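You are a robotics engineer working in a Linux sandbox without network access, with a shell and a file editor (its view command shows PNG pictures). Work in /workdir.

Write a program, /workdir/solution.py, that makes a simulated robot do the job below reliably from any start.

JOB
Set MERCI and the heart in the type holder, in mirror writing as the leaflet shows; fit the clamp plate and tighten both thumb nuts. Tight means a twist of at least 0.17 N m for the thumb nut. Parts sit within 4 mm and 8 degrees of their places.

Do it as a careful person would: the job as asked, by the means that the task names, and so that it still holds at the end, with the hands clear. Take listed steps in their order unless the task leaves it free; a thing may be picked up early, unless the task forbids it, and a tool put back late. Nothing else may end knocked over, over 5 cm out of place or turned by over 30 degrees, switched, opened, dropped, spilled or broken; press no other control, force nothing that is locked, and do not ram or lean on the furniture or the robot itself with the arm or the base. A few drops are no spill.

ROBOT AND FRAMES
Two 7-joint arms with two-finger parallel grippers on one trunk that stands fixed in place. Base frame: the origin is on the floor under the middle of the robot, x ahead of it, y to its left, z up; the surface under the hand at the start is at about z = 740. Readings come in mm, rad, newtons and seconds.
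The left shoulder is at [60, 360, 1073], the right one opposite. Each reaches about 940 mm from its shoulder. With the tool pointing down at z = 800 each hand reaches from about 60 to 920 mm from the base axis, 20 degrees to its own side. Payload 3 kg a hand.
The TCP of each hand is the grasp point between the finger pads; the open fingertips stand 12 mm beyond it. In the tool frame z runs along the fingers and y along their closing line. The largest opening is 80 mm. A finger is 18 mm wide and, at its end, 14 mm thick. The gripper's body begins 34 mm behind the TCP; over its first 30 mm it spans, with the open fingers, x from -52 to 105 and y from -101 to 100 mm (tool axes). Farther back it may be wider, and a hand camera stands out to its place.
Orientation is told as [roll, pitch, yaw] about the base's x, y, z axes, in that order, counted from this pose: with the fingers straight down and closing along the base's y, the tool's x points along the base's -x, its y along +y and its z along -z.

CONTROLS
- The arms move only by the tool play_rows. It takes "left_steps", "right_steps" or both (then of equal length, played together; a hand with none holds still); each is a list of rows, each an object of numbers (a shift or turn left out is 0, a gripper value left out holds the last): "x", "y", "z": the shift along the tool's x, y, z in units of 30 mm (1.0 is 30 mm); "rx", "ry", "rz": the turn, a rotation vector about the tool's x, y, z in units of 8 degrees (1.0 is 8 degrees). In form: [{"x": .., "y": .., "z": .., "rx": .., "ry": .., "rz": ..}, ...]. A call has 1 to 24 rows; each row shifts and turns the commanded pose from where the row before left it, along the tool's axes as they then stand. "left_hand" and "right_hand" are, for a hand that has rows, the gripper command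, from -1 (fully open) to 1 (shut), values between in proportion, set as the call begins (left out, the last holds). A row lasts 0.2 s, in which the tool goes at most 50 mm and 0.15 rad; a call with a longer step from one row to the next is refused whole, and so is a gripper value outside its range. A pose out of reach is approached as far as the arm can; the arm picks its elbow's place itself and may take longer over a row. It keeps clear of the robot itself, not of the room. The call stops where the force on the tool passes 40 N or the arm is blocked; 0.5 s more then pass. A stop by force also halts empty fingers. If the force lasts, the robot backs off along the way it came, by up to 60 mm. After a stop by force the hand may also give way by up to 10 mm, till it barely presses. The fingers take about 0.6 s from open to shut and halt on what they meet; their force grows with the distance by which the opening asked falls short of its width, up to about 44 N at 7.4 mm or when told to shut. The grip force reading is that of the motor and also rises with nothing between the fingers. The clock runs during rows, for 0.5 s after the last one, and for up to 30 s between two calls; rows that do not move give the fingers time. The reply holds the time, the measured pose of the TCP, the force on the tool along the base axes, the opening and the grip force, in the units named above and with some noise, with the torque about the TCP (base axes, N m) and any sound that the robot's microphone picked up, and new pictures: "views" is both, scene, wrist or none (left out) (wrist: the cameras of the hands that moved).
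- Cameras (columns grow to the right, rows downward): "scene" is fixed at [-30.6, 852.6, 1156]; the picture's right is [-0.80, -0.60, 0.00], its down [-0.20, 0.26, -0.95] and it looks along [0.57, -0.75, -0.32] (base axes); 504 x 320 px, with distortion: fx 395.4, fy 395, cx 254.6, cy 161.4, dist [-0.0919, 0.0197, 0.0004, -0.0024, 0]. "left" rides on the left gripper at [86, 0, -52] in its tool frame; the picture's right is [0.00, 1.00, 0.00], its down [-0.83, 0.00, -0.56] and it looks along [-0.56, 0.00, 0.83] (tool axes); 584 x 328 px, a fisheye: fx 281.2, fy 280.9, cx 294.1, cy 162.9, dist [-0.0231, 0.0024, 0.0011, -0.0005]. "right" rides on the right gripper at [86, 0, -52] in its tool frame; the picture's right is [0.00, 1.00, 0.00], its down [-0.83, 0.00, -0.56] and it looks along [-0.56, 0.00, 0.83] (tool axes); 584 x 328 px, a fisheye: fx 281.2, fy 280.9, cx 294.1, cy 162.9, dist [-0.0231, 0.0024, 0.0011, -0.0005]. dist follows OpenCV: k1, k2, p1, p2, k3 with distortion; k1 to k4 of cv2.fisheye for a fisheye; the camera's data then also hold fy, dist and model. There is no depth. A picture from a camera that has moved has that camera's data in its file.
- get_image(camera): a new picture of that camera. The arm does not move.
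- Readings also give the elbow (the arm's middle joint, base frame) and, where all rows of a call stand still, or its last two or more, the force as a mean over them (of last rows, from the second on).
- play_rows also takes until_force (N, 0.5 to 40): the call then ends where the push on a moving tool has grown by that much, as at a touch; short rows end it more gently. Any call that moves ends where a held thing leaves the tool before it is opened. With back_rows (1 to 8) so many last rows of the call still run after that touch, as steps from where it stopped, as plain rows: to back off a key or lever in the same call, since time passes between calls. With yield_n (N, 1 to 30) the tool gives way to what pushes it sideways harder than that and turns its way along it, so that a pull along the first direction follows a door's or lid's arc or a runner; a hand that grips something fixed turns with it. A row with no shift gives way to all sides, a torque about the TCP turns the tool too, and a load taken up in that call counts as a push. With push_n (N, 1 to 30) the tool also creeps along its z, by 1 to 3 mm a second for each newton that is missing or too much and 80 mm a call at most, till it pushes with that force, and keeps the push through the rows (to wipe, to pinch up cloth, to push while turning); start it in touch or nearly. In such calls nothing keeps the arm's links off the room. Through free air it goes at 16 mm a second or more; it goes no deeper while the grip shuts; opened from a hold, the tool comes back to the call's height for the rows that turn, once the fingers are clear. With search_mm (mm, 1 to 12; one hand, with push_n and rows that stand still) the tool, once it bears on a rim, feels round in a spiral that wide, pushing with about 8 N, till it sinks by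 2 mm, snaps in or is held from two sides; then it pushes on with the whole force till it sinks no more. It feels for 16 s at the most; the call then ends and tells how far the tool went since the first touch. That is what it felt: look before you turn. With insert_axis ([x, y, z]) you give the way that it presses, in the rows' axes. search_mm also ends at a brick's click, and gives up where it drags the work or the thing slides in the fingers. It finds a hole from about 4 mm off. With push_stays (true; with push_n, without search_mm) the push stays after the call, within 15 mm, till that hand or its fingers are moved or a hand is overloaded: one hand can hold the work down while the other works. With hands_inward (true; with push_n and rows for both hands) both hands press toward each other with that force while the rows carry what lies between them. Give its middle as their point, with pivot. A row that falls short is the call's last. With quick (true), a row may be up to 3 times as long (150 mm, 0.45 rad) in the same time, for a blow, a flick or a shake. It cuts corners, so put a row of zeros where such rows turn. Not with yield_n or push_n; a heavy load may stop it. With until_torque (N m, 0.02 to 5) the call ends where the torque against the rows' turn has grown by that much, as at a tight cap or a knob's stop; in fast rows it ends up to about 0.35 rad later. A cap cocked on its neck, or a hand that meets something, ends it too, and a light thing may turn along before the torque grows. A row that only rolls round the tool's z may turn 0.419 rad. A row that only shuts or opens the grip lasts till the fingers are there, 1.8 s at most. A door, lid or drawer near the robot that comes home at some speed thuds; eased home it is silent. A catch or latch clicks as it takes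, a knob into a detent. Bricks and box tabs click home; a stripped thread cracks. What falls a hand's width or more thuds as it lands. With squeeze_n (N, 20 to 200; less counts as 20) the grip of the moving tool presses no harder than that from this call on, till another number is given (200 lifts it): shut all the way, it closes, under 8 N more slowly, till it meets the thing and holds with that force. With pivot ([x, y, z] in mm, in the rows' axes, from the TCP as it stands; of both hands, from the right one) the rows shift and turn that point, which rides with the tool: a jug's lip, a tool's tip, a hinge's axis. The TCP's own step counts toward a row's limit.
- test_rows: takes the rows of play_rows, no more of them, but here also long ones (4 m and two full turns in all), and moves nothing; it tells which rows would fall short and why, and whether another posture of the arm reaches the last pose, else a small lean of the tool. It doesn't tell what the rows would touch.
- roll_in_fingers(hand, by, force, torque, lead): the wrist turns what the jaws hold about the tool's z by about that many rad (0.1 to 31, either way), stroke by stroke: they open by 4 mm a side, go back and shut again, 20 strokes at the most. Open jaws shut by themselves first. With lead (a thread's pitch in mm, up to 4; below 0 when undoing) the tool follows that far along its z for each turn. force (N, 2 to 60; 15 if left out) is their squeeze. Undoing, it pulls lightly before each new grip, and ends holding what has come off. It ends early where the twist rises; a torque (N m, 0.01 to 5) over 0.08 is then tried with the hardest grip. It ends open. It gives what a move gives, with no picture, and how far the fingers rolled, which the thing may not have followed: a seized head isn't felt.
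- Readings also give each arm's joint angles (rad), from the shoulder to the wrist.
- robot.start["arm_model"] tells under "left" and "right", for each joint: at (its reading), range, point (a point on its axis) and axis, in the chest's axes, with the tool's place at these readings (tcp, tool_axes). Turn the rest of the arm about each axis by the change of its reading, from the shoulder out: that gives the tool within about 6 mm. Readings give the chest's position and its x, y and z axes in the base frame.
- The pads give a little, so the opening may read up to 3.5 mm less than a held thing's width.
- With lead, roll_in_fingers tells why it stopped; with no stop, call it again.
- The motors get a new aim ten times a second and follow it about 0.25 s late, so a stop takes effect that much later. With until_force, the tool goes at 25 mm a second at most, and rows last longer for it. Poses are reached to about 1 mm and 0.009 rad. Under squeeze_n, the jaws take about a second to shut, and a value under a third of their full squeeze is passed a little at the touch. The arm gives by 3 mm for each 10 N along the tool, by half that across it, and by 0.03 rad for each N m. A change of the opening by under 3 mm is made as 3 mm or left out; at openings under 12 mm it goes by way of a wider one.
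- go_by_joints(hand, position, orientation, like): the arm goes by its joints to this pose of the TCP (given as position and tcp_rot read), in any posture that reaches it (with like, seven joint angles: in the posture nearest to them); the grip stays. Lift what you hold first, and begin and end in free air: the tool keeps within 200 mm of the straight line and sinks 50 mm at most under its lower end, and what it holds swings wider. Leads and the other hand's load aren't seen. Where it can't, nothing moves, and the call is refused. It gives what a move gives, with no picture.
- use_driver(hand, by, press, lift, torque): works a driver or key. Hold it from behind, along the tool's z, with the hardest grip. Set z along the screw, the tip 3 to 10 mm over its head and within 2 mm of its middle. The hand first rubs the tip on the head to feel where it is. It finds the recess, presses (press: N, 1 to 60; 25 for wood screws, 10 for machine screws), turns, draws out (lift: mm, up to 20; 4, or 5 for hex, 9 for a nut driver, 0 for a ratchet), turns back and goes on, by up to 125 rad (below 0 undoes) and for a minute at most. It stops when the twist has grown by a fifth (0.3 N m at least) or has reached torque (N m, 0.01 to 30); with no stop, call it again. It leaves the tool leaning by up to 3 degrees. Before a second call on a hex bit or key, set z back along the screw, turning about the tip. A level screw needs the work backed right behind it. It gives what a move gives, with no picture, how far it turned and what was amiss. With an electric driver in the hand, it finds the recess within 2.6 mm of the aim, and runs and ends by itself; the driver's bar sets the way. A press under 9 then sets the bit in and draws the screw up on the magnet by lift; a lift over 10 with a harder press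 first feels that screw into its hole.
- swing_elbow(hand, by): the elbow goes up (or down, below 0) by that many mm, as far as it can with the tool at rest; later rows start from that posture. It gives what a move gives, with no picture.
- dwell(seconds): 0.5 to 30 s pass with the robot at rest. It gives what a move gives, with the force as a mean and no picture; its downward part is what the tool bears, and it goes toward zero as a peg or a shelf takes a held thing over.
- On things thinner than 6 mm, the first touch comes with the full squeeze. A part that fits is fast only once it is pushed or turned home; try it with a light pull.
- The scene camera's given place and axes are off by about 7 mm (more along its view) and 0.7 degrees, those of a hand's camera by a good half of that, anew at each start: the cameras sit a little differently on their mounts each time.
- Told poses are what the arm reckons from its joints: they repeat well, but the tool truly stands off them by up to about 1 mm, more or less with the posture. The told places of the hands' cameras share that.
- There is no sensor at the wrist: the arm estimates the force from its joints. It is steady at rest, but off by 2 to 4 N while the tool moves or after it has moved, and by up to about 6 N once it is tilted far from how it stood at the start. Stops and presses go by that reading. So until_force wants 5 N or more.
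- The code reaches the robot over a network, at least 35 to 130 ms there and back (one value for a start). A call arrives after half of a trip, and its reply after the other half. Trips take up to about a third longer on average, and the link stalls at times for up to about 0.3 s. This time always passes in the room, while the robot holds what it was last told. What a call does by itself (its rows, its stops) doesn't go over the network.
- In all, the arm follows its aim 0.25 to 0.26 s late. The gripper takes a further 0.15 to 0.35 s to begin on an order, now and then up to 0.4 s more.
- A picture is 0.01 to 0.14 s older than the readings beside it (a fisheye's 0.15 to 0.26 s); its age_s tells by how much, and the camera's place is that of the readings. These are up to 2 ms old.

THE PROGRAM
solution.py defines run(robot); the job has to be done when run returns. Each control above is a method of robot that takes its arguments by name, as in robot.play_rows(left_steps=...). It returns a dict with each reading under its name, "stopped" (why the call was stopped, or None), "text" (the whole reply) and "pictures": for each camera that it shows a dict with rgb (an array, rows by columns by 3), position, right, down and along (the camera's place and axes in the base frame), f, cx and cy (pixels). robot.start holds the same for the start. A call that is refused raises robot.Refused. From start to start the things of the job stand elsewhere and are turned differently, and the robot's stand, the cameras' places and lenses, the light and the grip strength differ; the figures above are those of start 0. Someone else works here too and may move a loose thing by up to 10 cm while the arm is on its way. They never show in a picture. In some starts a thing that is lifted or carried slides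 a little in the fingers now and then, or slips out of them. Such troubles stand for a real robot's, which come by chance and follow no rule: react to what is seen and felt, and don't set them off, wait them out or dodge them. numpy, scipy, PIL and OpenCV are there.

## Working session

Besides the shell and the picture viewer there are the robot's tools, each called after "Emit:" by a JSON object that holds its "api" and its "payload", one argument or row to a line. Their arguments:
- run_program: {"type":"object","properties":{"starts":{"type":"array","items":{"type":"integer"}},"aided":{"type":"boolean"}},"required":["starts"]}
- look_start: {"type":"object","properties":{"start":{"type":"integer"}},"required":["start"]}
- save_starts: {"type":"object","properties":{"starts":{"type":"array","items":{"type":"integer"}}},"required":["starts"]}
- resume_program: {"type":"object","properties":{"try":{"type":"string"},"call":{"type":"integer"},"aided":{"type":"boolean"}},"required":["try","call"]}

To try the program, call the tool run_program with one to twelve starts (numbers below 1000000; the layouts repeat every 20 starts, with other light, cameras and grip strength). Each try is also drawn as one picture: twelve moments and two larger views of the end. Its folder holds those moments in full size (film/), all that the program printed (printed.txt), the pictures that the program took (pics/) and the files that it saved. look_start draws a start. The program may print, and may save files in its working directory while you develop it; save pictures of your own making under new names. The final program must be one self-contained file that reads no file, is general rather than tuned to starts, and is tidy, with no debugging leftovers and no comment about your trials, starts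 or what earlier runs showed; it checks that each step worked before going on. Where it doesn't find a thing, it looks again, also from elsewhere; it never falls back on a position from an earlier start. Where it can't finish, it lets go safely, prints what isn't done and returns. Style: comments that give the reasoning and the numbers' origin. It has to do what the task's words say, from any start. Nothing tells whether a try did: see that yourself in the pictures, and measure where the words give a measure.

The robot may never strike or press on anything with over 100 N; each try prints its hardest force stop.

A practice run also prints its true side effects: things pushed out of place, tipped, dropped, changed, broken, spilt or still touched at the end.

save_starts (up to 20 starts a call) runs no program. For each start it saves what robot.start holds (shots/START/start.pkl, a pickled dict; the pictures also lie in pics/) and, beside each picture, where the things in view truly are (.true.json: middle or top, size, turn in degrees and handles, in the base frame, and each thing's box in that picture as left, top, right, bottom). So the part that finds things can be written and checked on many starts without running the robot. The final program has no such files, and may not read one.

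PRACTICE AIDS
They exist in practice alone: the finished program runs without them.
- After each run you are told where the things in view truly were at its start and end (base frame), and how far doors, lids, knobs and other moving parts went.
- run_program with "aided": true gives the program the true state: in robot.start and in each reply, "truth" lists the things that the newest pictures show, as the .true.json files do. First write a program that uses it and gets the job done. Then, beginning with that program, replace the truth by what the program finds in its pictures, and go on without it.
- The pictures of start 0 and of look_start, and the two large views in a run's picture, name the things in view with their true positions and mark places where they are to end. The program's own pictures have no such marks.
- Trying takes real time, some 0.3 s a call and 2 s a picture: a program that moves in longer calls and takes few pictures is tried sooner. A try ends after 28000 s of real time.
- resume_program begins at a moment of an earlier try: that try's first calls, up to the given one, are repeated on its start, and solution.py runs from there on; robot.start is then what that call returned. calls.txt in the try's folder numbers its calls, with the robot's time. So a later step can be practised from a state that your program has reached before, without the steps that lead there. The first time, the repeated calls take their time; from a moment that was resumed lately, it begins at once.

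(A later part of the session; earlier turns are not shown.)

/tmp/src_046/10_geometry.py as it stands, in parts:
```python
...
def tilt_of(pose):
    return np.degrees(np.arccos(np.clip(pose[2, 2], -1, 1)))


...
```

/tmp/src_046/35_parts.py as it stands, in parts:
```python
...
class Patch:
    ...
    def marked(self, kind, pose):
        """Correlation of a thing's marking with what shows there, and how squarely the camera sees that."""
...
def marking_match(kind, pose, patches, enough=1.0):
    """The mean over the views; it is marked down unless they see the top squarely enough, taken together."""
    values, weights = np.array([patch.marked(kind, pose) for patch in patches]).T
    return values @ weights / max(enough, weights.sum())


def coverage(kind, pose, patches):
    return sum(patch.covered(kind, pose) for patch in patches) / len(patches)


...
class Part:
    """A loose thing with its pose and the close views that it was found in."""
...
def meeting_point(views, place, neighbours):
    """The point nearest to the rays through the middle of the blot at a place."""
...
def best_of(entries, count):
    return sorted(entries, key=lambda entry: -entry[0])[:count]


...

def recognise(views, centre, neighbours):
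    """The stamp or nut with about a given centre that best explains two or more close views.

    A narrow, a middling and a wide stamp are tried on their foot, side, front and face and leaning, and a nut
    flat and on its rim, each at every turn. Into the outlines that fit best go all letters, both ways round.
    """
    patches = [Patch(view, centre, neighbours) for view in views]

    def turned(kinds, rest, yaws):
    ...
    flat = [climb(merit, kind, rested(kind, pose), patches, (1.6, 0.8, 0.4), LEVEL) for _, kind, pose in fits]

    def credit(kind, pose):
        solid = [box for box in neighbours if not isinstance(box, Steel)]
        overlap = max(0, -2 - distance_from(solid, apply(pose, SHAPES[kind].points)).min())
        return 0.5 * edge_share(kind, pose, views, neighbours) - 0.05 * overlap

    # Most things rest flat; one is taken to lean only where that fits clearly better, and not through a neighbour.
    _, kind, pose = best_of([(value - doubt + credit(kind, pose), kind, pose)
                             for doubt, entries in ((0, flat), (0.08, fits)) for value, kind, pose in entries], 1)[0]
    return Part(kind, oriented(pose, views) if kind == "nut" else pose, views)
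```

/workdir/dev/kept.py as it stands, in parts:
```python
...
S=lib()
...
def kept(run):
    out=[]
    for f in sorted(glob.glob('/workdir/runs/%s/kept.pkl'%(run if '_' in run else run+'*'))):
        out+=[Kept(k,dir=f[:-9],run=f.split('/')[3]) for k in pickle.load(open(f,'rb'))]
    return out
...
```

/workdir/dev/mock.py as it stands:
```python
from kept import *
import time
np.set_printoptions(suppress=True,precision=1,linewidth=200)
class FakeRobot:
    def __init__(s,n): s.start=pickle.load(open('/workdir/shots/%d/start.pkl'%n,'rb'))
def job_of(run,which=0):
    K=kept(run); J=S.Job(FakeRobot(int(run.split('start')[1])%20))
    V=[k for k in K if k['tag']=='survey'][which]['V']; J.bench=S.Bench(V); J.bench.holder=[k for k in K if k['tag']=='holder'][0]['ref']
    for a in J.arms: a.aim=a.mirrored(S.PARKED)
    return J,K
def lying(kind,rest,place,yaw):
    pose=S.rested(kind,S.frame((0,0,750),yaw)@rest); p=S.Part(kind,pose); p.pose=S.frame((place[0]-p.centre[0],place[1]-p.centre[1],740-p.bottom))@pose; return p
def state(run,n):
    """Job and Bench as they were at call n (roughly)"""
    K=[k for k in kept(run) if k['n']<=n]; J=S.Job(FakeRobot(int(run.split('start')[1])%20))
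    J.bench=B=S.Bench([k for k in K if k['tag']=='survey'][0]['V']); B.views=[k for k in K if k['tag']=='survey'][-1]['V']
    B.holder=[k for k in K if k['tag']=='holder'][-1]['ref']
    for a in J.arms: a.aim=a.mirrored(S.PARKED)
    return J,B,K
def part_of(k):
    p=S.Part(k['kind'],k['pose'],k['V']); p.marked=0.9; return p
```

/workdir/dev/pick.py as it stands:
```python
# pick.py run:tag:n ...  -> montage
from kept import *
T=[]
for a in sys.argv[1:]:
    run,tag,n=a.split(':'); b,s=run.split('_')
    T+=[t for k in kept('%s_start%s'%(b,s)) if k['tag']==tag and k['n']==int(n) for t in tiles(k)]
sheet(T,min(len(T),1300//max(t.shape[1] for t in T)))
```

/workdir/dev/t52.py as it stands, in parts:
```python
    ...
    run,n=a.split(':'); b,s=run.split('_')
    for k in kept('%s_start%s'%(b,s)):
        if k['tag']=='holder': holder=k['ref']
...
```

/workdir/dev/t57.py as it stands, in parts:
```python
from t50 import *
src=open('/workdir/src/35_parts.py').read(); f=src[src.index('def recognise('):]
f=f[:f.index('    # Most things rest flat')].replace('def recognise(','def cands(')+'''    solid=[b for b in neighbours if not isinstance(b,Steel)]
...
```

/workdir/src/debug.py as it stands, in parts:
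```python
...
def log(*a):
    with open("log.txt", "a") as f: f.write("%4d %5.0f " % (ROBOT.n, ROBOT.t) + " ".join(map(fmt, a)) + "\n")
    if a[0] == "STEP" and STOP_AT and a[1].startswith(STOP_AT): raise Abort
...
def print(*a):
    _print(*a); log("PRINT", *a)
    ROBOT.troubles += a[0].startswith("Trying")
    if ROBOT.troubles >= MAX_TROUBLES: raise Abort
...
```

```bash
cd /workdir && grep -v "in place\|neighbour\|unwind\|swing\|test:" runs/048_start101/log.txt | sed -n 14,110p | cut -c1-230
```

```text
  92   170 STEP set the stamp M
  92   170 plan M {'fine': True} left [687.2 280.8 770.3 -106.9 -0.0 -0.0] [583.6 -54.8 782.2 -169.7 -0.0 -0.0] [-1.0 0.0 30.2]
  95   176 last look M True 0.88 0.87 0.91 [-0.9 0.1 -0.0 -0.0 0.0 1.6]
  98   181 grip 17.50 18.00 [0.1 0.3 -0.1 0.2 0.0 0.0]
 100   183 hold M 0.94 [-0.5 -0.0 0.1 0.0 -0.0 -0.0] 17.50
 102   188 hold M 0.91 [-0.2 -0.0 -0.0 -0.0 0.0 0.0] 17.50
 102   188 holder 0.73 [-0.6 -0.3 -0.0 0.0 0.0 -0.4]
 105   194 press M 6 29.00 -0.16 [0.5 0.4 9.3] [-0.9 0.6 -1.5]
 107   197 press M 6 7.50 0.14 [0.7 0.2 0.1] [-1.0 1.2 3.5]
 111   202 holder 0.79 [1.1 -0.7 -0.0 0.0 -0.0 0.2]
 111   202 STEP set the stamp E
 111   202 plan E {'fine': True} right [396.4 154.4 764.8 -31.5 -0.0 -0.0] [565.0 -58.6 776.7 10.1 0.0 0.0] [-4.5 0.0 24.8]
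 119   219 last look E True 0.88 0.90 0.90 [0.0 0.0 0.0 0.0 0.0 0.0]
 123   224 bump [-2.1 -0.8 -1.3 0.1 0.1 -0.2] [-0.3 0.2 1.0]
 123   224 PRINT Trying to set the stamp E: the fingers met something on their way to the E.
 157   267 find holder 0.90 0.92 [552.7 -59.9 740.0] 10.24
 161   276 examine [397.0 148.0 750.0] E True 0.69 0.89 0.87 [400.2 152.2 753.8] -30.27 0.00
 161   276 STEP set the stamp E
 161   276 plan E {'fine': True} right [396.4 154.5 764.8 149.7 0.0 0.0] [565.0 -57.7 776.7 190.2 0.0 -0.0] [-4.5 0.0 24.8]
 164   282 last look E True 0.85 0.73 0.92 [0.5 -0.1 -0.0 -0.0 0.0 -2.5]
 167   287 grip 17.50 18.00 [-0.6 -0.6 0.2 0.1 -0.1 -0.0]
 169   289 hold E 0.96 [-1.4 -0.1 0.0 0.0 -0.0 -0.0] 17.50
 171   292 hold E 0.84 [0.0 -0.1 0.1 0.0 -0.0 -0.0] 17.50
 171   292 holder 0.81 [-0.4 -0.7 -0.0 0.0 0.0 0.3]
 174   298 press E 6 29.00 0.01 [0.2 0.5 9.5] [2.2 -1.0 0.6]
 176   301 press E 6 7.50 -0.39 [-0.1 0.1 -0.4] [0.0 0.4 2.2]
 180   307 holder 0.77 [1.4 -0.2 -0.0 0.0 -0.0 -0.4]
 180   307 STEP set the stamp R
 180   307 plan R {'cramped': False} left [714.3 150.5 769.8 -58.4 -24.0 -0.0] [391.0 -35.0 769.8 -90.0 -24.0 0.0] [0.0 0.0 29.8]
 187   325 last look R True 0.77 0.83 0.93 [-0.0 -0.0 0.0 -0.0 0.0 -1.6]
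 190   330 grip 13.40 14.00 [-0.6 -0.2 -2.0 -0.1 0.1 0.0]
 192   333 hold R 0.85 [-0.3 0.0 0.0 -0.0 -0.0 0.0] 13.40
 194   337 hold R 0.81 [0.1 0.0 0.0 -0.0 -0.0 0.0] 13.40
 202   348 examine [391.0 -35.0 753.8] R True 0.77 0.89 0.85 [390.4 -35.0 753.8] -179.82 0.00
 202   348 plan R {'fine': True} left [393.9 -35.0 766.8 -179.8 -0.0 0.0] [553.2 -60.6 778.7 10.2 -0.0 0.0] [-3.5 0.0 26.8]
 205   354 last look R True 0.85 0.88 0.98 [-0.0 -0.2 0.0 0.0 -0.0 0.0]
 208   359 grip 17.50 18.00 [0.2 0.1 -0.8 -0.1 -0.2 0.1]
 209   360    stopped: play_rows stopped in row 4 (left hand): the held thing left the tool; the commanded pose is now the measured one
 209   360 miss stopped in row 4 (left hand): the held thing left the tool; the commanded pose is now the measured one [-0.3 -0.3 -0.1 -0.1 -0.2 0.1] [393.9 -34.8 815.0 -179.8 -0.0 0.0] [44.0 21.8 5.2 133.5 -4.1 24.9 -127.3]
 209   360 PRINT Trying to set the stamp R: the left arm was stopped in row 4 (left hand): the held thing left the tool; the commanded pose is now the measured one.
 244   405 find holder 0.92 0.96 [552.7 -60.4 740.0] 10.23
 253   427 examine [421.0 -2.0 750.0] L True 0.75 0.58 0.54 [423.1 -0.2 745.0] -147.26 90.00
 253   427 STEP set the stamp R
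 253   427 plan L {'cramped': False} right [430.4 -2.0 756.0 -13.5 46.0 0.0] [439.0 -341.5 763.7 90.0 -34.0 0.0] [11.0 -0.0 21.2]
 256   436 last look L True 0.96 0.00 0.95 [-0.0 0.5 2.2 0.0 0.0 0.0]
 259   441 grip 22.90 18.00 [0.4 0.2 -1.1 -0.0 -0.1 -0.0]
 260   442 PRINT Trying to set the stamp R: the fingers did not get the L.
 294   487 find holder 0.94 0.94 [552.5 -60.2 740.0] 10.19
 303   508 examine [424.0 -2.0 750.0] L True 0.80 -0.04 0.74 [425.3 -0.4 745.0] -167.65 90.00
 303   508 STEP set the stamp R
 303   508 plan L {'cramped': False} left [436.5 -3.1 756.0 -13.2 42.0 0.0] [371.4 -57.3 767.6 -120.0 -38.0 0.0] [11.0 -0.0 25.2]
 309   527 last look L True 0.97 0.00 0.95 [0.0 1.6 0.1 -0.8 0.0 -0.0]
 312   533 grip 17.30 18.00 [0.7 0.4 -0.6 -0.2 0.1 -0.2]
 313   533 INJECTED DROP L [437.2 -4.5 791.9] holder frame [-103.6 75.2 51.9]
 315   536    stopped: play_rows injected drop
 315   536 miss injected drop [1.1 0.5 -12.5 -0.2 -0.0 -0.2] [436.1 -5.0 804.4 -14.0 42.0 0.0] [22.6 44.5 17.9 98.5 4.8 77.1 23.1]
 315   536 PRINT Trying to set the stamp R: the left arm was injected drop.
 349   579 find holder 0.81 0.92 [552.9 -60.0 740.0] 10.02
 358   601 examine [421.0 -8.0 750.0] L True 0.81 -0.01 0.71 [424.3 -7.7 745.0] -146.97 90.00
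 358   601 STEP set the stamp R
 358   601 plan L {'cramped': False} right [429.6 -9.2 753.5 -16.0 -2.0 0.0] [459.8 68.8 753.5 60.0 -2.0 -0.0] [8.5 -0.0 19.2]
 361   622 last look L True 0.94 0.00 0.84 [-0.0 0.5 1.0 -0.8 0.0 -0.0]
 364   628 grip 17.50 18.00 [0.3 -0.1 -0.6 0.2 0.2 0.1]
 366   630 hold L 0.35 [0.5 -0.1 0.0 0.0 -0.0 -0.0] 17.50
 366   630 PRINT Trying to set the stamp R: the L has slid in the fingers.
 406   686 find holder 0.92 0.97 [552.5 -60.1 740.0] 10.22
 415   708 examine [421.0 -8.0 750.0] L True 0.83 0.13 0.69 [422.8 -7.7 745.0] -139.32 90.00
 415   708 STEP set the stamp R
 415   708 plan L {'cramped': False} right [428.1 -9.4 753.5 162.2 2.0 -0.0] [459.8 59.2 753.5 120.0 2.0 0.0] [8.5 0.0 19.2]
 418   730 last look L True 0.87 0.33 0.86 [0.0 0.8 -1.7 0.8 -0.0 0.0]
 421   736 grip 17.50 18.00 [0.0 -0.2 -0.3 0.3 0.1 0.0]
 423   738 hold L 0.59 [0.1 -0.0 1.5 -0.0 -0.0 0.0] 17.50
 425   740 hold L 0.59 [0.3 -0.0 -0.0 0.0 -0.0 -0.0] 17.50
 438   763 examine [457.0 64.0 745.0] R True 0.85 0.65 0.84 [457.4 62.1 747.0] -30.48 90.00
 438   763 plan R {'cramped': False} right [463.2 52.2 756.0 -59.9 42.0 0.0] [439.0 -338.9 767.6 90.0 -38.0 0.0] [-9.0 0.0 25.2]
 440   770 last look R True 0.92 0.00 0.86 [0.0 0.2 0.4 0.0 0.0 0.0]
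 443   776 grip 17.40 18.00 [-0.1 0.4 0.1 0.2 -0.1 0.1]
 445   779 hold R 0.84 [0.2 -0.0 0.0 -0.0 0.0 0.0] 17.40
 449   788 hold R 0.93 [0.1 0.6 5.3 -0.0 0.0 0.0] 17.30
 449   788 PRINT Trying to set the stamp R: the R has slid in the fingers.
 489   845 find holder 0.91 0.95 [552.7 -60.1 740.0] 10.22
 500   871 examine [454.0 67.0 750.0] R True 0.83 0.52 0.91 [455.2 66.0 747.0] -51.43 90.00
 500   871 STEP set the stamp R
 500   871 plan R {'cramped': False} left [460.9 56.0 756.0 -59.9 42.0 0.0] [711.6 240.9 767.6 -60.0 -38.0 0.0] [-9.0 0.0 25.2]
 503   879 last look R True 0.93 0.00 0.90 [-0.0 -0.5 -0.5 0.0 0.0 0.0]
 506   885 grip 17.50 18.00 [-0.2 0.0 -0.3 -0.2 -0.0 -0.0]
 508   887 hold R 0.88 [-0.4 0.0 0.0 -0.0 0.0 0.0] 17.50
 510   887 INJECTED DROP R [576.5 142.0 811.6] holder frame [59.3 194.7 71.6]
 512   891    stopped: play_rows injected drop
 512   891 miss injected drop [-134.9 -98.9 -6.3 0.4 43.0 -0.0] [711.6 240.9 817.3 -60.0 -38.0 0.0] [62.6 35.9 -38.4 120.0 30.7 39.2 -56.1]
 512   891 PRINT Trying to set the stamp R: the left arm was injected drop.
 547   935 find holder 0.82 0.92 [552.8 -60.0 740.0] 10.14
 558   962 examine [592.0 124.0 750.0] R True 0.84 0.61 0.87 [595.5 123.7 747.0] -87.39 90.00
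 558   962 STEP set the stamp R
 558   962 plan R {'cramped': False} left [599.5 123.0 753.5 1.7 2.0 -0.0] [452.0 27.2 753.5 -0.0 2.0 -0.0] [-6.5 4.0 14.5]
 561   981 last look R True 0.91 0.00 0.91 [0.0 -0.8 0.8 -1.6 0.0 0.0]
 564   987 grip 28.40 29.00 [-0.3 0.1 -0.2 -0.0 -0.1 -0.1]
```

```bash
cd /workdir && grep -v "in place\|neighbour\|unwind\|swing\|test:" runs/048_start102/log.txt | awk '/STEP set the stamp I/{f=1} f' | head -90 | cut -c1-230
```

```text
 154   254 STEP set the stamp I
 154   254 plan I {'fine': True} left [650.0 98.6 770.8 74.2 0.0 0.0] [610.3 -89.6 776.7 6.7 -0.0 -0.0] [-5.0 0.0 24.8]
 156   257 last look I True 0.83 0.38 0.87 [0.8 0.8 0.0 0.0 -0.0 1.6]
 159   262 grip 17.20 18.00 [0.3 -0.3 0.6 0.1 0.1 0.2]
 161   264 hold I 0.71 [-1.6 -0.0 0.1 0.0 -0.0 -0.0] 17.20
 163   266    stopped: play_rows stopped in row 8 (left hand): the held thing left the tool; the commanded pose is now the measured one
 163   266 miss stopped in row 8 (left hand): the held thing left the tool; the commanded pose is now the measured one [6.7 29.5 0.1 10.9 -0.2 0.3] [608.4 -89.9 821.5 6.7 0.0 0.0] [38.9 44.1 -2.0 91.0 1.5 45.1 54.0]
 163   266 PRINT Trying to set the stamp I: the left arm was stopped in row 8 (left hand): the held thing left the tool; the commanded pose is now the measured one.
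 197   308 find holder 0.79 0.91 [580.9 -93.1 740.0] -172.77
 208   332 examine [601.0 -44.0 750.0] L True 0.84 -0.02 0.91 [606.4 -44.3 745.0] -33.83 90.00
 208   332 STEP set the stamp I
 208   332 plan L {'cramped': True} left [605.3 -47.1 760.0 68.2 -30.0 -0.0] [476.1 1.3 760.0 60.0 50.0 -0.0] [-15.0 0.0 16.8]
 212   348 last look L False 0.00 -0.13 0.73 [0.0 0.2 0.0 0.8 -0.0 -0.0]
 212   348 PRINT Trying to set the stamp I: the L is not where it was.
 246   396 find holder 0.86 0.98 [580.8 -92.7 740.0] -173.09
 256   419 examine [601.0 -44.0 750.0] L True 0.87 0.13 0.91 [606.6 -44.4 745.0] 117.21 90.00
 256   419 STEP set the stamp I
 256   419 PRINT Trying to set the stamp I: no hand can take the L.
 289   480 find holder 0.81 0.98 [580.9 -93.1 740.0] -172.84
 300   505 examine [601.0 -44.0 750.0] L True 0.84 0.12 0.92 [606.5 -44.3 745.0] 30.42 90.00
 300   505 STEP set the stamp I
 300   505 plan L {'cramped': True} left [605.4 -47.1 760.5 -111.1 26.0 -0.0] [505.4 -204.5 760.5 -150.0 26.0 -0.0] [15.5 -0.0 16.8]
 303   538 last look L True 0.93 0.00 0.82 [0.0 0.6 -0.5 0.8 0.0 0.0]
 306   544 bump [0.0 -0.0 2.5 0.4 -0.1 0.1] [-1.2 0.2 1.0]
 306   544 PRINT Trying to set the stamp I: the fingers met something on their way to the L.
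 341   588 find holder 0.84 0.91 [580.9 -92.8 740.0] -173.15
 350   609 examine [601.0 -44.0 750.0] L True 0.83 0.08 0.90 [606.3 -44.1 745.0] 149.61 90.00
 350   609 STEP set the stamp I
 350   609 plan L {'cramped': True} right [605.2 -46.9 760.5 68.8 -26.0 -0.0] [508.0 -206.0 760.5 90.0 -26.0 0.0] [15.5 0.0 16.8]
 353   644 last look L True 0.39 0.01 0.84 [0.0 0.0 0.0 0.0 0.0 0.0]
 356   650 grip 16.80 18.00 [0.3 0.7 1.2 0.3 -0.0 -0.2]
 358   652 hold L 0.74 [-0.9 0.3 -0.0 0.0 -0.0 0.0] 16.80
 360   655 hold L 0.84 [0.0 0.1 -0.0 0.0 0.0 0.0] 16.80
 374   680 examine [508.0 -203.0 745.0] I True 0.88 0.77 0.87 [507.7 -204.1 745.5] -88.37 90.00
 374   680 plan I {'cramped': False} right [507.2 -222.1 757.0 -91.6 50.0 0.0] [508.0 -214.5 771.8 90.0 -40.0 0.0] [-11.5 0.0 31.8]
 379   694 last look I True 0.92 0.00 0.71 [-0.0 -0.4 -0.4 0.0 0.0 0.0]
 382   699 grip 16.80 18.00 [0.5 0.0 -0.4 -0.7 -0.1 -0.3]
 384   702 hold I 0.72 [0.7 -0.3 0.0 0.0 0.0 -0.0] 16.80
 387   710 hold I 0.84 [-0.1 0.0 0.0 0.0 -0.0 -0.0] 16.80
 395   721 examine [508.0 -203.0 753.8] I True 0.79 0.78 0.87 [509.2 -202.2 753.8] 88.91 0.00
 395   721 plan I {'fine': True} right [509.3 -197.2 764.8 88.9 0.0 -0.0] [609.7 -89.3 776.7 6.9 -0.0 -0.0] [-5.0 0.0 24.8]
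 397   725 last look I True 0.84 0.69 0.93 [0.6 -0.2 -0.0 0.0 0.0 0.0]
 400   730 grip 17.20 18.00 [-0.6 -0.2 0.0 0.2 -0.0 -0.3]
 402   732 hold I 0.99 [-1.4 -0.0 0.0 0.0 -0.0 -0.0] 17.20
 404   732 INJECTED DROP I [518.2 -188.0 815.2] holder frame [73.6 87.1 75.2]
 406   736    stopped: play_rows injected drop
 406   736 miss injected drop [-89.9 -98.5 -5.6 74.5 0.2 -0.0] [608.1 -89.5 820.8 6.9 0.0 0.0] [24.2 18.7 -3.3 139.0 2.3 22.5 -62.3]
 406   736 PRINT Trying to set the stamp I: the right arm was injected drop.
 441   779 find holder 0.69 0.98 [580.9 -93.4 740.0] -173.02
 445   787 examine [514.0 -194.0 750.0] I True 0.75 0.87 0.89 [516.9 -192.1 753.8] -98.90 0.00
 445   787 STEP set the stamp I
 445   787 plan I {'fine': True} left [517.7 -187.1 764.8 -98.9 -0.0 -0.0] [609.7 -89.9 776.7 -173.0 -0.0 -0.0] [-5.0 0.0 24.8]
 451   801 last look I True 0.86 0.73 0.83 [-0.6 1.5 0.0 0.0 0.0 0.0]
 454   806 grip 17.20 18.00 [-0.2 -0.4 0.0 -0.1 0.0 0.2]
 455   806 INJECTED DROP I [518.9 -187.2 813.8] holder frame [72.9 85.6 73.8]
 457   809    stopped: play_rows injected drop
 457   809 miss injected drop [-0.4 -0.5 0.0 -0.1 0.0 0.1] [519.3 -186.7 813.8 -98.9 -0.0 -0.0] [35.6 49.7 18.1 84.9 -18.6 48.3 -38.9]
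 457   809 PRINT Trying to set the stamp I: the left arm was injected drop.
 491   853 find holder 0.77 0.99 [581.1 -93.3 740.0] -172.86
 495   860 examine [511.0 -194.0 750.0] I True 0.75 0.88 0.83 [517.1 -192.0 753.8] 80.45 0.00
 495   860 STEP set the stamp I
 495   860 plan I {'fine': True} right [517.9 -187.1 764.8 80.5 -0.0 0.0] [609.8 -89.7 776.7 7.1 0.0 0.0] [-5.0 0.0 24.8]
 498   867 last look I True 0.87 0.71 0.92 [0.7 0.9 0.0 0.0 0.0 0.0]
 501   872 grip 17.50 18.00 [-0.4 -0.7 0.1 -0.0 -0.1 -0.0]
 503   875 hold I 0.99 [-0.9 -0.1 0.1 0.0 -0.0 -0.0] 17.50
 505   878 hold I 0.90 [-0.1 0.1 0.1 0.0 -0.0 -0.0] 17.50
 505   878 holder 0.90 [0.3 -0.1 -0.0 0.0 -0.0 -0.3]
 508   883 press I 6 29.00 0.67 [0.2 -0.4 10.2] [-0.6 -1.0 1.7]
 510   886 press I 6 7.50 -0.13 [0.2 -0.4 -0.1] [0.5 -1.7 4.0]
 514   892 holder 0.89 [4.2 0.8 -0.0 -0.0 0.0 0.5]
 514   892 PRINT Trying to set the stamp I: the I does not sit right.
 547   932 find holder 0.77 0.91 [579.2 -93.6 740.0] -172.63
 547   932 STEP set the stamp heart
 547   932 plan heart {'fine': True} right [466.5 121.8 770.3 34.0 0.0 0.0] [614.7 -89.0 782.2 7.4 0.0 0.0] [0.0 0.0 30.2]
 550   939 last look heart True 0.87 0.90 0.90 [0.3 1.2 0.0 0.0 -0.0 2.5]
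 553   944 grip 17.50 18.00 [0.4 -0.2 0.1 -0.3 -0.1 -0.1]
 555   946 hold heart 0.91 [-1.2 0.1 0.1 -0.0 -0.0 0.0] 17.50
 557   949 hold heart 0.83 [-0.1 0.0 0.1 -0.0 -0.0 0.0] 17.50
 557   949 holder 0.86 [1.0 0.1 -0.0 0.0 -0.0 -0.0]
 560   955 press heart 6 29.00 0.88 [-3.3 0.3 10.4] [0.6 -1.3 1.7]
 562   958 press heart 6 7.50 -0.02 [-1.2 -0.0 -0.0] [4.5 -2.0 0.7]
 564   960 holder 0.79 [0.2 -0.3 -0.0 0.0 -0.0 -0.3]
 564   960 STEP fit the clamp plate
 564   960 plan plate {'fine': True} right [595.7 -408.0 767.0 -72.9 0.0 -0.0] [579.1 -93.3 772.5 7.0 0.0 0.0] [0.0 0.0 13.0]
 567   966 last look plate True 0.94 0.00 0.00 [-0.3 -0.3 -0.0 -0.0 -0.0 0.0]
 570   971 grip 39.30 40.00 [0.5 -0.0 -0.4 -0.1 -0.2 -0.2]
 572   973 hold plate 0.79 [-0.5 -0.0 0.6 0.0 0.4 0.1] 39.30
 574   977 hold plate 0.82 [-0.0 0.0 -0.1 0.0 0.1 -0.0] 39.30
 574   977 holder 0.72 [-0.2 -0.2 -0.0 -0.0 0.0 0.0]
 577   982 press plate 6 21.50 0.19 [1.0 0.0 17.7] [-1.3 -1.0 0.8]
```

```bash
cd /workdir && awk '$1>=561 && $1<=760' runs/048_start101/log.txt | grep -v "in place" | cut -c1-260; awk -F'[ .:]' '{print}' runs/048_start101/calls.txt | sed -n 560,612p | cut -c1-200
```

```text
 561   981 last look R True 0.91 0.00 0.91 [0.0 -0.8 0.8 -1.6 0.0 0.0]
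 564   987 grip 28.40 29.00 [-0.3 0.1 -0.2 -0.0 -0.1 -0.1]
 566   989 hold R 0.66 [-0.3 0.4 0.0 -0.0 0.0 -0.0] 28.40
 568   992 hold R 0.66 [-0.0 0.0 0.0 -0.0 0.0 -0.0] 28.40
 585  1024 examine [448.0 28.0 747.0] R True 0.83 0.64 0.89 [448.3 26.7 747.0] 98.14 90.00
 585  1024 plan R {'cramped': False} right [448.3 16.2 756.0 89.6 -30.0 0.0] [448.0 35.0 766.7 90.0 50.0 0.0] [-9.0 0.0 24.2]
 590  1039 last look R True 0.83 0.68 0.91 [0.0 0.2 -0.2 0.0 0.0 0.0]
 593  1045 grip 17.30 18.00 [-1.0 -0.2 -0.3 0.2 0.1 -0.0]
 595  1047 hold R 0.77 [-0.3 -0.0 0.0 -0.0 -0.0 0.0] 17.30
 596  1047    test: right right hand would fall short: row 2, 3 (row 2: joint 1 at its end (1 is at the shoulder); short by 8.0 mm and 0.524 rad; another posture of the arm reaches the last pose)
 597  1047    test: right right hand would fall short: row 2, 3 (row 2: joint 1 at its end (1 is at the shoulder); short by 8.0 mm and 0.524 rad; another posture of the arm reaches the last pose)
 598  1047    test: right right hand would fall short: row 3, 4, 5 (row 3: joint 1 at its end (1 is at the shoulder); short by 0.0 mm and 0.506 rad; another posture of the arm reaches the last pose)
 599  1047    test: right right hand would fall short: row 3, 4 (row 3: joint 1 at its end (1 is at the shoulder); short by 9.0 mm and 0.524 rad; another posture of the arm reaches the last pose)
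 600  1047    test: right right hand would fall short: row 2, 3 (row 2: joint 1, 2 at its end (1 is at the shoulder); short by 50.0 mm and 0.489 rad; another posture of the arm reaches the last pose)
 601  1047    test: right right hand would fall short: row 2, 3 (row 2: joint 1 at its end (1 is at the shoulder); short by 58.0 mm and 0.559 rad; another posture of the arm reaches the last pose)
 604  1055    stopped: play_rows stopped in row 6 (right hand): the held thing left the tool; the commanded pose is now the measured one
 604  1055    SOUND heard: thud
 604  1055 miss stopped in row 6 (right hand): the held thing left the tool; the commanded pose is now the measured one [7.4 42.6 -18.5 6.8 -1.8 0.1] [340.0 -670.0 1120.0 -20.0 0.0 0.0] [25.2 -57.0 -53.8 140.5 -43.0 82.0 7.3]
 604  1055 PRINT Trying to set the stamp R: the right arm was stopped in row 6 (right hand): the held thing left the tool; the commanded pose is now the measured one.
 605  1056    SOUND heard: thud, thud
 608  1058 swing right [339.9 -669.9 1120.0 -20.0 0.0 -0.0] [-113.9 -517.9 1299.1] [21.5 -317.5 1394.3]
 609  1060 unwind right [339.9 -669.9 1120.0 -20.0 0.0 -0.0] [-6.6 -4.4 -1.6 23.9 -0.7 11.9 -4.3]
 640  1099 find holder 0.90 0.96 [552.6 -60.3 740.0] 10.25
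 640  1099 PRINT Trying to set the stamp R: not all stamps and nuts were found.
 673  1142 find holder 0.92 0.94 [552.8 -60.5 740.0] 10.24
 677  1151 examine [407.7 -134.2 745.5] nut False 0.00 0.96 0.55 [407.3 -134.4 747.3] 72.57 8.99
 681  1158 examine [408.0 -244.5 745.5] nut False 0.00 0.92 0.00 [408.2 -244.4 745.5] 35.20 0.00
 684  1168 unwind right [339.8 -670.0 1120.0 -20.0 -0.0 0.0] [-10.8 -4.4 2.1 23.9 1.0 11.9 -5.7]
 689  1179 examine [351.2 105.4 753.8] C False 0.00 0.92 0.40 [353.1 107.5 755.7] 39.22 11.80
 693  1186 examine [536.4 208.5 759.8] L False 0.00 0.70 0.00 [535.8 208.8 759.8] -88.84 0.00
 697  1193 examine [473.8 261.1 759.8] A False 0.00 0.81 0.44 [474.3 261.5 760.3] -90.40 3.02
 701  1201 examine [383.4 284.2 753.8] I False 0.00 0.77 0.51 [384.6 284.3 754.2] 2.07 4.28
 705  1208 examine [464.6 425.5 753.8] heart False 0.00 0.91 0.00 [464.6 425.7 753.8] -39.29 0.00
 705  1208 PRINT Trying to set the stamp R: not all stamps and nuts were found.
 708  1215 unwind left [340.1 670.0 1120.1 20.0 0.0 0.0] [-12.5 -4.6 3.7 23.8 1.7 12.0 -6.3]
 739  1253 find holder 0.92 0.91 [552.7 -60.2 740.0] 10.24
 741  1257 neighbour nut True 0.92 0.97 0.95 [-0.4 0.0 0.0]
 743  1259 neighbour nut True 0.91 0.97 0.93 [-0.4 -0.2 0.0]
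 745  1262 neighbour C True 0.74 0.96 0.94 [0.6 0.2 0.0]
 747  1265 neighbour L True 0.70 0.94 0.91 [-0.6 0.6 0.0]
 749  1266 neighbour A True 0.77 0.95 0.82 [0.8 -0.4 0.0]
 753  1275 neighbour I True 0.77 0.96 0.91 [-0.2 -0.8 0.0]
 755  1278 neighbour heart True 0.84 0.96 0.96 [-0.0 -0.6 0.0]
 759  1284 examine [407.7 -134.2 745.5] nut False 0.00 0.88 0.00 [407.7 -134.2 745.5] 32.95 0.00
560 977.6 s test_rows
561 981.0 s play_rows
562 981.8 s play_rows
563 985.5 s play_rows
564 986.7 s play_rows
565 988.1 s play_rows
566 989.1 s play_rows
567 989.2 s test_rows
568 991.8 s play_rows
569 993.1 s play_rows
570 995.1 s play_rows
571 996.1 s play_rows
572 997.5 s play_rows
573 997.8 s test_rows
574 999.8 s play_rows
575 1000.2 s test_rows
576 1003.7 s play_rows
577 1005.4 s test_rows
578 1009.4 s play_rows
579 1009.5 s test_rows
580 1013.8 s play_rows
581 1014.6 s play_rows
582 1015.0 s test_rows
583 1019.2 s play_rows
584 1019.3 s test_rows
585 1023.5 s play_rows
586 1027.4 s test_rows
587 1031.5 s play_rows
588 1032.8 s play_rows
589 1032.9 s test_rows
590 1038.9 s play_rows
591 1039.8 s play_rows
592 1043.6 s play_rows
593 1044.7 s play_rows
594 1046.1 s play_rows
595 1047.1 s play_rows
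596 1047.2 s test_rows
597 1047.3 s test_rows
598 1047.4 s test_rows
599 1047.5 s test_rows
600 1047.6 s test_rows
601 1047.7 s test_rows
602 1047.8 s test_rows
603 1053.2 s play_rows
604 1054.6 s play_rows
605 1055.8 s play_rows
606 1056.5 s play_rows
607 1056.6 s test_rows
608 1057.8 s play_rows
609 1059.9 s swing_elbow
610 1061.6 s go_by_joints
611 1063.3 s play_rows
612 1063.4 s test_rows
```

```bash
cd /workdir/dev && python3 pick.py 048_101:examine:253 048_101:examine:303 048_101:examine:358 048_101:hold:366 048_101:examine:415 048_102:examine:208 048_102:last:212
```

```text
(no output)
```

View /workdir/pics/m1.png

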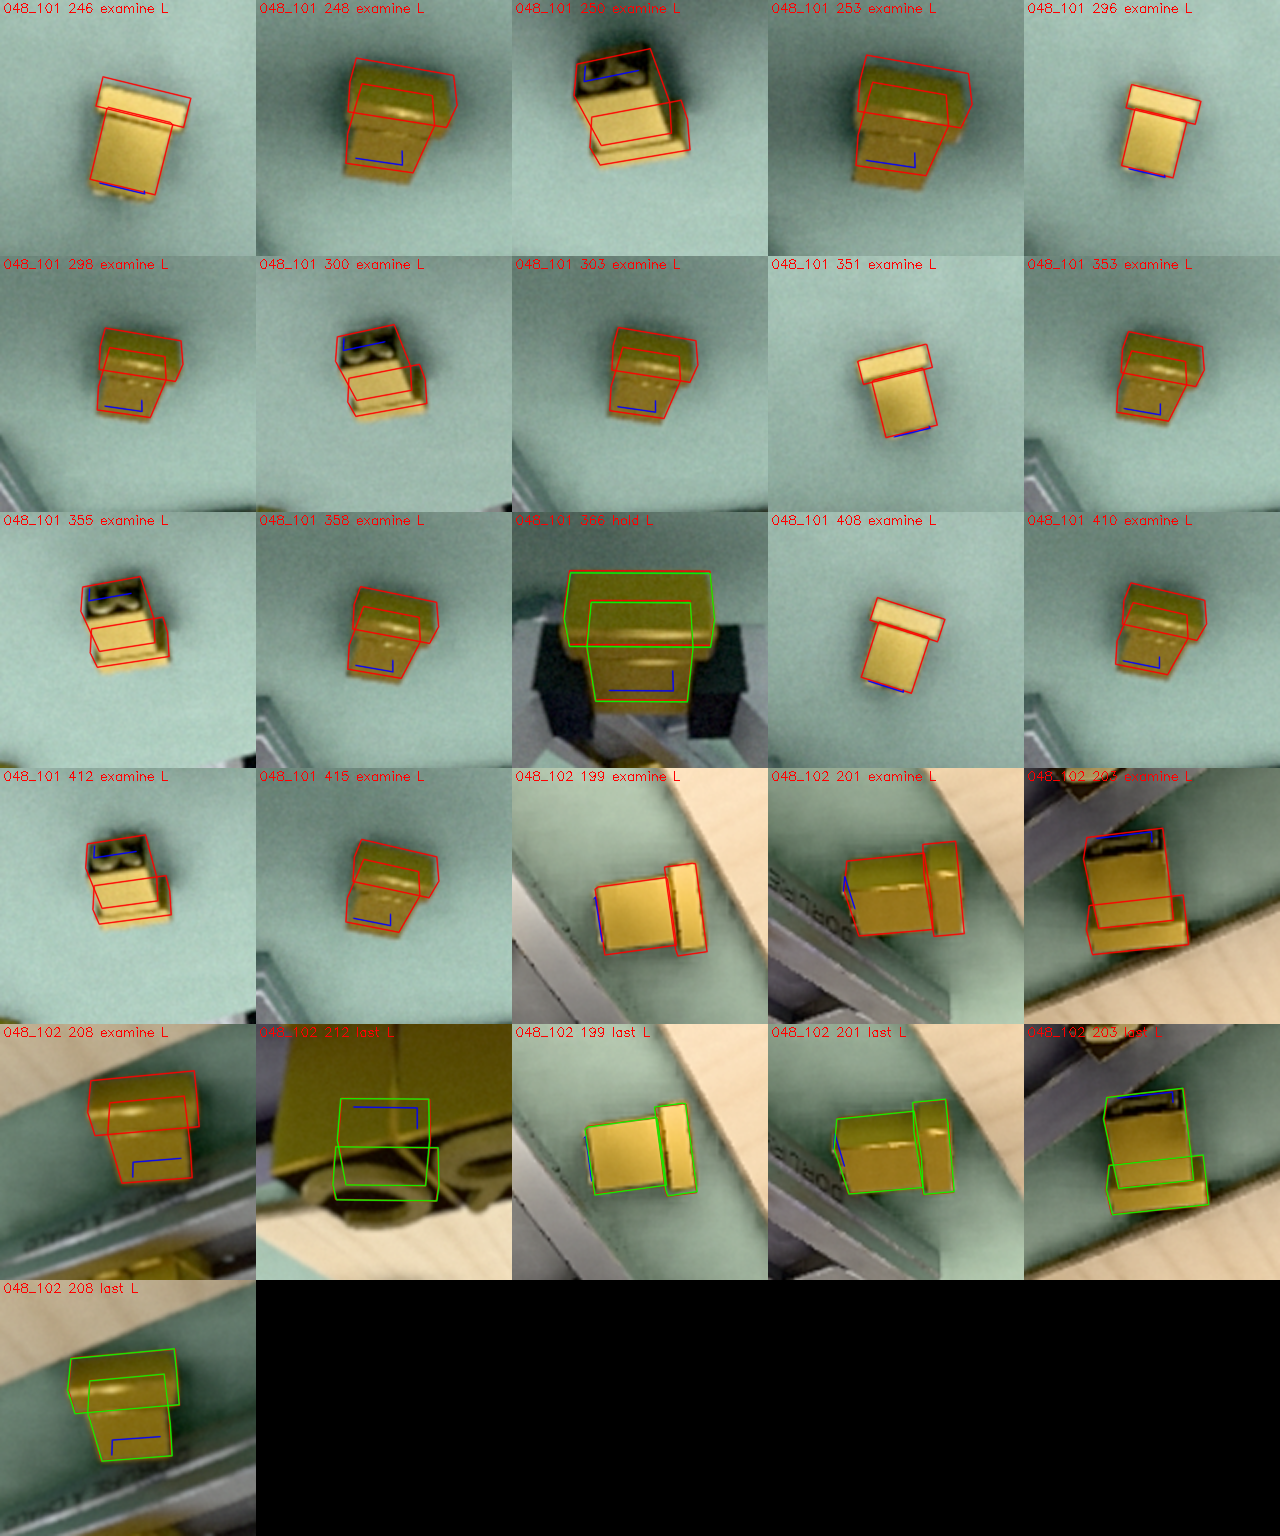

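```bash
cd /workdir/dev && cat > t90.py <<'E'
from mock import *
import inspect
src=inspect.getsource(S.recognise) if False else open('/workdir/src/35_parts.py').read().split('def recognise')[1]
src='def recognise2'+src.replace("    _, kind, pose = best_of([(value - doubt","    global ALLFITS; ALLFITS=[(value - doubt + credit(kind, pose), value, kind, pose) for doubt, entries in ((0, flat), (0.08, fits)) for value, kind, pose in entries]; PATCHES[:]=patches\n    _, kind, pose = best_of([(value - doubt")
S.PATCHES=[]
exec(src,S.__dict__)
for a in sys.argv[1:]:
    run,n=a.split(':'); b,s=run.split('_')
    k=[k for k in kept('%s_start%s'%(b,s)) if k['tag']=='examine' and k['n']==int(n)][0]
    V=k['V']; B=k['B']; c=S.Part(k['kind'],k['pose']).centre
    T=min([t for v in V for t in v.truth or [] if 'stamp' in t['name']],key=lambda t:np.linalg.norm(c-t['centre']))
    p=S.recognise2(V,S.meeting_point(V,c,B),B)
    print(a,T['name'],T['centre'],[v.side for v in V],'->',p.kind)
    seen=set()
    for tot,val,kind,pose in sorted(S.ALLFITS,key=lambda e:-e[0]):
        if kind in seen: continue
        seen.add(kind)
        if len(seen)>5: break
        print('   ',kind,'%.3f val %.3f cover %.3f marked %.2f'%(tot,val,S.coverage(kind,pose,S.PATCHES),S.marking_match(kind,pose,S.PATCHES)),[tuple(np.round(q.marked(kind,pose),2)) for q in S.PATCHES if q.marked(kind,pose)[1]],S.Part(kind,pose).centre-T['centre'],'%.0f'%S.tilt_of(pose))
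E
python3 t90.py 048_101:253 048_101:303 048_101:358 048_101:415 048_102:208 048_102:256 | sed 's/np.float64//g'
```

```text
048_101:253 letter r stamp [425.0, -1.0, 747.0] ['right', 'right', 'right', 'right'] -> L
    L 1.719 val 1.307 cover 1.128 marked 0.60 [((0.6), (1.0))] [-0.3 -0.1  0.4] 90
    R 1.668 val 1.251 cover 1.067 marked 0.61 [((0.61), (1.0))] [-0.5 -0.4 -0.4] 90
    E 1.640 val 1.195 cover 1.134 marked 0.35 [((0.35), (1.0))] [-0.1 -0.1 -0.5] 90
    I 1.525 val 1.145 cover 1.091 marked 0.33 [((0.33), (1.0))] [-1.1 -0.   0.9] 90
    C 1.463 val 1.050 cover 1.050 marked 0.02 [((0.02), (1.0))] [ 0.2  0.2 -2. ] 90
048_101:303 letter r stamp [425.0, -1.0, 747.0] ['right', 'right', 'right', 'right'] -> L
    L 1.630 val 1.213 cover 1.059 marked 0.56 [((0.56), (1.0))] [-1.2  0.2  0.8] 90
    E 1.545 val 1.107 cover 1.063 marked 0.30 [((0.3), (1.0))] [-0.3  0.  -0. ] 90
    R 1.536 val 1.118 cover 0.996 marked 0.49 [((0.49), (1.0))] [-0.7 -0.1 -0.7] 90
    I 1.506 val 1.067 cover 1.077 marked -0.14 [((-0.14), (1.0))] [-0.9  0.2  0. ] 90
    C 1.368 val 0.966 cover 0.969 marked -0.08 [((-0.08), (1.0))] [ 0.1 -0.1 -2.2] 90
048_101:358 letter r stamp [424.0, -9.0, 747.0] ['right', 'right', 'right', 'right'] -> L
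    L 1.631 val 1.222 cover 1.044 marked 0.60 [((0.6), (1.0))] [-1.5  1.   0.6] 90
    E 1.558 val 1.118 cover 1.050 marked 0.37 [((0.37), (1.0))] [-0.5  0.7 -0.1] 90
    R 1.532 val 1.113 cover 0.981 marked 0.51 [((0.51), (1.0))] [-0.8  0.7 -0.4] 90
    I 1.487 val 1.054 cover 1.063 marked -0.14 [((-0.14), (1.0))] [-0.9  0.9  0. ] 90
    C 1.344 val 0.946 cover 0.946 marked -0.03 [((-0.03), (1.0))] [-0.2  0.7 -1.4] 90
048_101:415 letter r stamp [423.0, -8.0, 747.0] ['right', 'right', 'right', 'right'] -> L
    L 1.625 val 1.219 cover 1.067 marked 0.55 [((0.55), (1.0))] [-1.   0.3  0.2] 90
    R 1.573 val 1.152 cover 0.995 marked 0.56 [((0.56), (1.0))] [-0.3 -0.4 -0.5] 90
    E 1.547 val 1.103 cover 1.053 marked 0.32 [((0.32), (1.0))] [-0.6  0.1 -0.6] 90
    I 1.492 val 1.068 cover 1.080 marked -0.15 [((-0.15), (1.0))] [-0.4 -0.  -0. ] 90
    C 1.357 val 0.959 cover 0.961 marked -0.07 [((-0.07), (1.0))] [-0.  -0.  -2.3] 90
048_102:208 letter i stamp [606.0, -44.0, 745.0] ['right', 'right', 'right', 'left'] -> L
    L 1.595 val 1.137 cover 1.134 marked 0.07 [((0.27), (0.28))] [ 0.2 -0.3  0.4] 90
    I 1.558 val 1.137 cover 1.122 marked 0.17 [((0.57), (0.3))] [ 0.3 -0.1  0.8] 90
    E 1.505 val 1.111 cover 1.111 marked 0.03 [((0.09), (0.3))] [ 0.3 -0.4  1.2] 90
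    R 1.393 val 1.075 cover 1.075 marked 0.01 [((0.04), (0.31))] [ 0.1 -0.4  2.1] 90
    A 1.295 val 0.994 cover 0.995 marked -0.05 [((-0.18), (0.26))] [ 0.7 -0.3 -0.3] 90
048_102:256 letter i stamp [606.0, -44.0, 745.0] ['right', 'right', 'right', 'left'] -> L
    L 1.612 val 1.144 cover 1.134 marked 0.14 [((0.53), (0.27))] [ 0.6 -0.5 -0.2] 90
    I 1.563 val 1.135 cover 1.120 marked 0.17 [((0.58), (0.3))] [0.7 0.  0.7] 90
    E 1.519 val 1.116 cover 1.115 marked 0.04 [((0.14), (0.29))] [ 0.6 -0.4  0.7] 90
    R 1.423 val 1.078 cover 1.081 marked -0.08 [((-0.26), (0.29))] [ 0.6 -0.7  1.4] 90
    A 1.285 val 0.999 cover 1.002 marked -0.08 [((-0.29), (0.29))] [ 0.4 -0.9  1.1] 90
```

```bash
cd /workdir && python3 - <<'E'
import glob,re
n=0; bad=[]; dur=[]
for f in sorted(glob.glob('runs/0[34]*/log.txt')):
    L=open(f).read().split('\n'); state=0
    for l in L:
        w=l.split()
        if len(w)<3: continue
        if w[2]=='grip': state=1; tests=0
        elif w[2]=='hold' and state==1: state=2; t0=float(w[1]); c0=int(w[0])
        elif w[2]=='test:' and state==2: tests+=1
        elif w[2] in('hold','PRINT') and state==2:
            n+=1; state=0; dur.append((float(w[1])-t0,f.split('/')[1],w[0]))
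            if tests: bad.append((f.split('/')[1],w[0],tests,w[2],round(float(w[1])-t0)))
print(n,len(bad)); print(bad); print(sorted(dur)[-15:])
E
```

```text
901 2
[('030_start47', '345', 4, 'hold', 4), ('048_start101', '604', 6, 'PRINT', 8)]
[(8.0, '045_start83', '370'), (8.0, '046_start88', '285'), (8.0, '046_start88', '93'), (8.0, '046_start90', '188'), (8.0, '046_start92', '954'), (8.0, '047_start107', '495'), (8.0, '048_start101', '604'), (8.0, '048_start102', '387'), (9.0, '030_start47', '436'), (9.0, '044_start81', '167'), (9.0, '046_start91', '732'), (9.0, '048_start101', '449'), (10.0, '030_start52', '282'), (10.0, '046_start89', '237'), (10.0, '046_start91', '233')]
```

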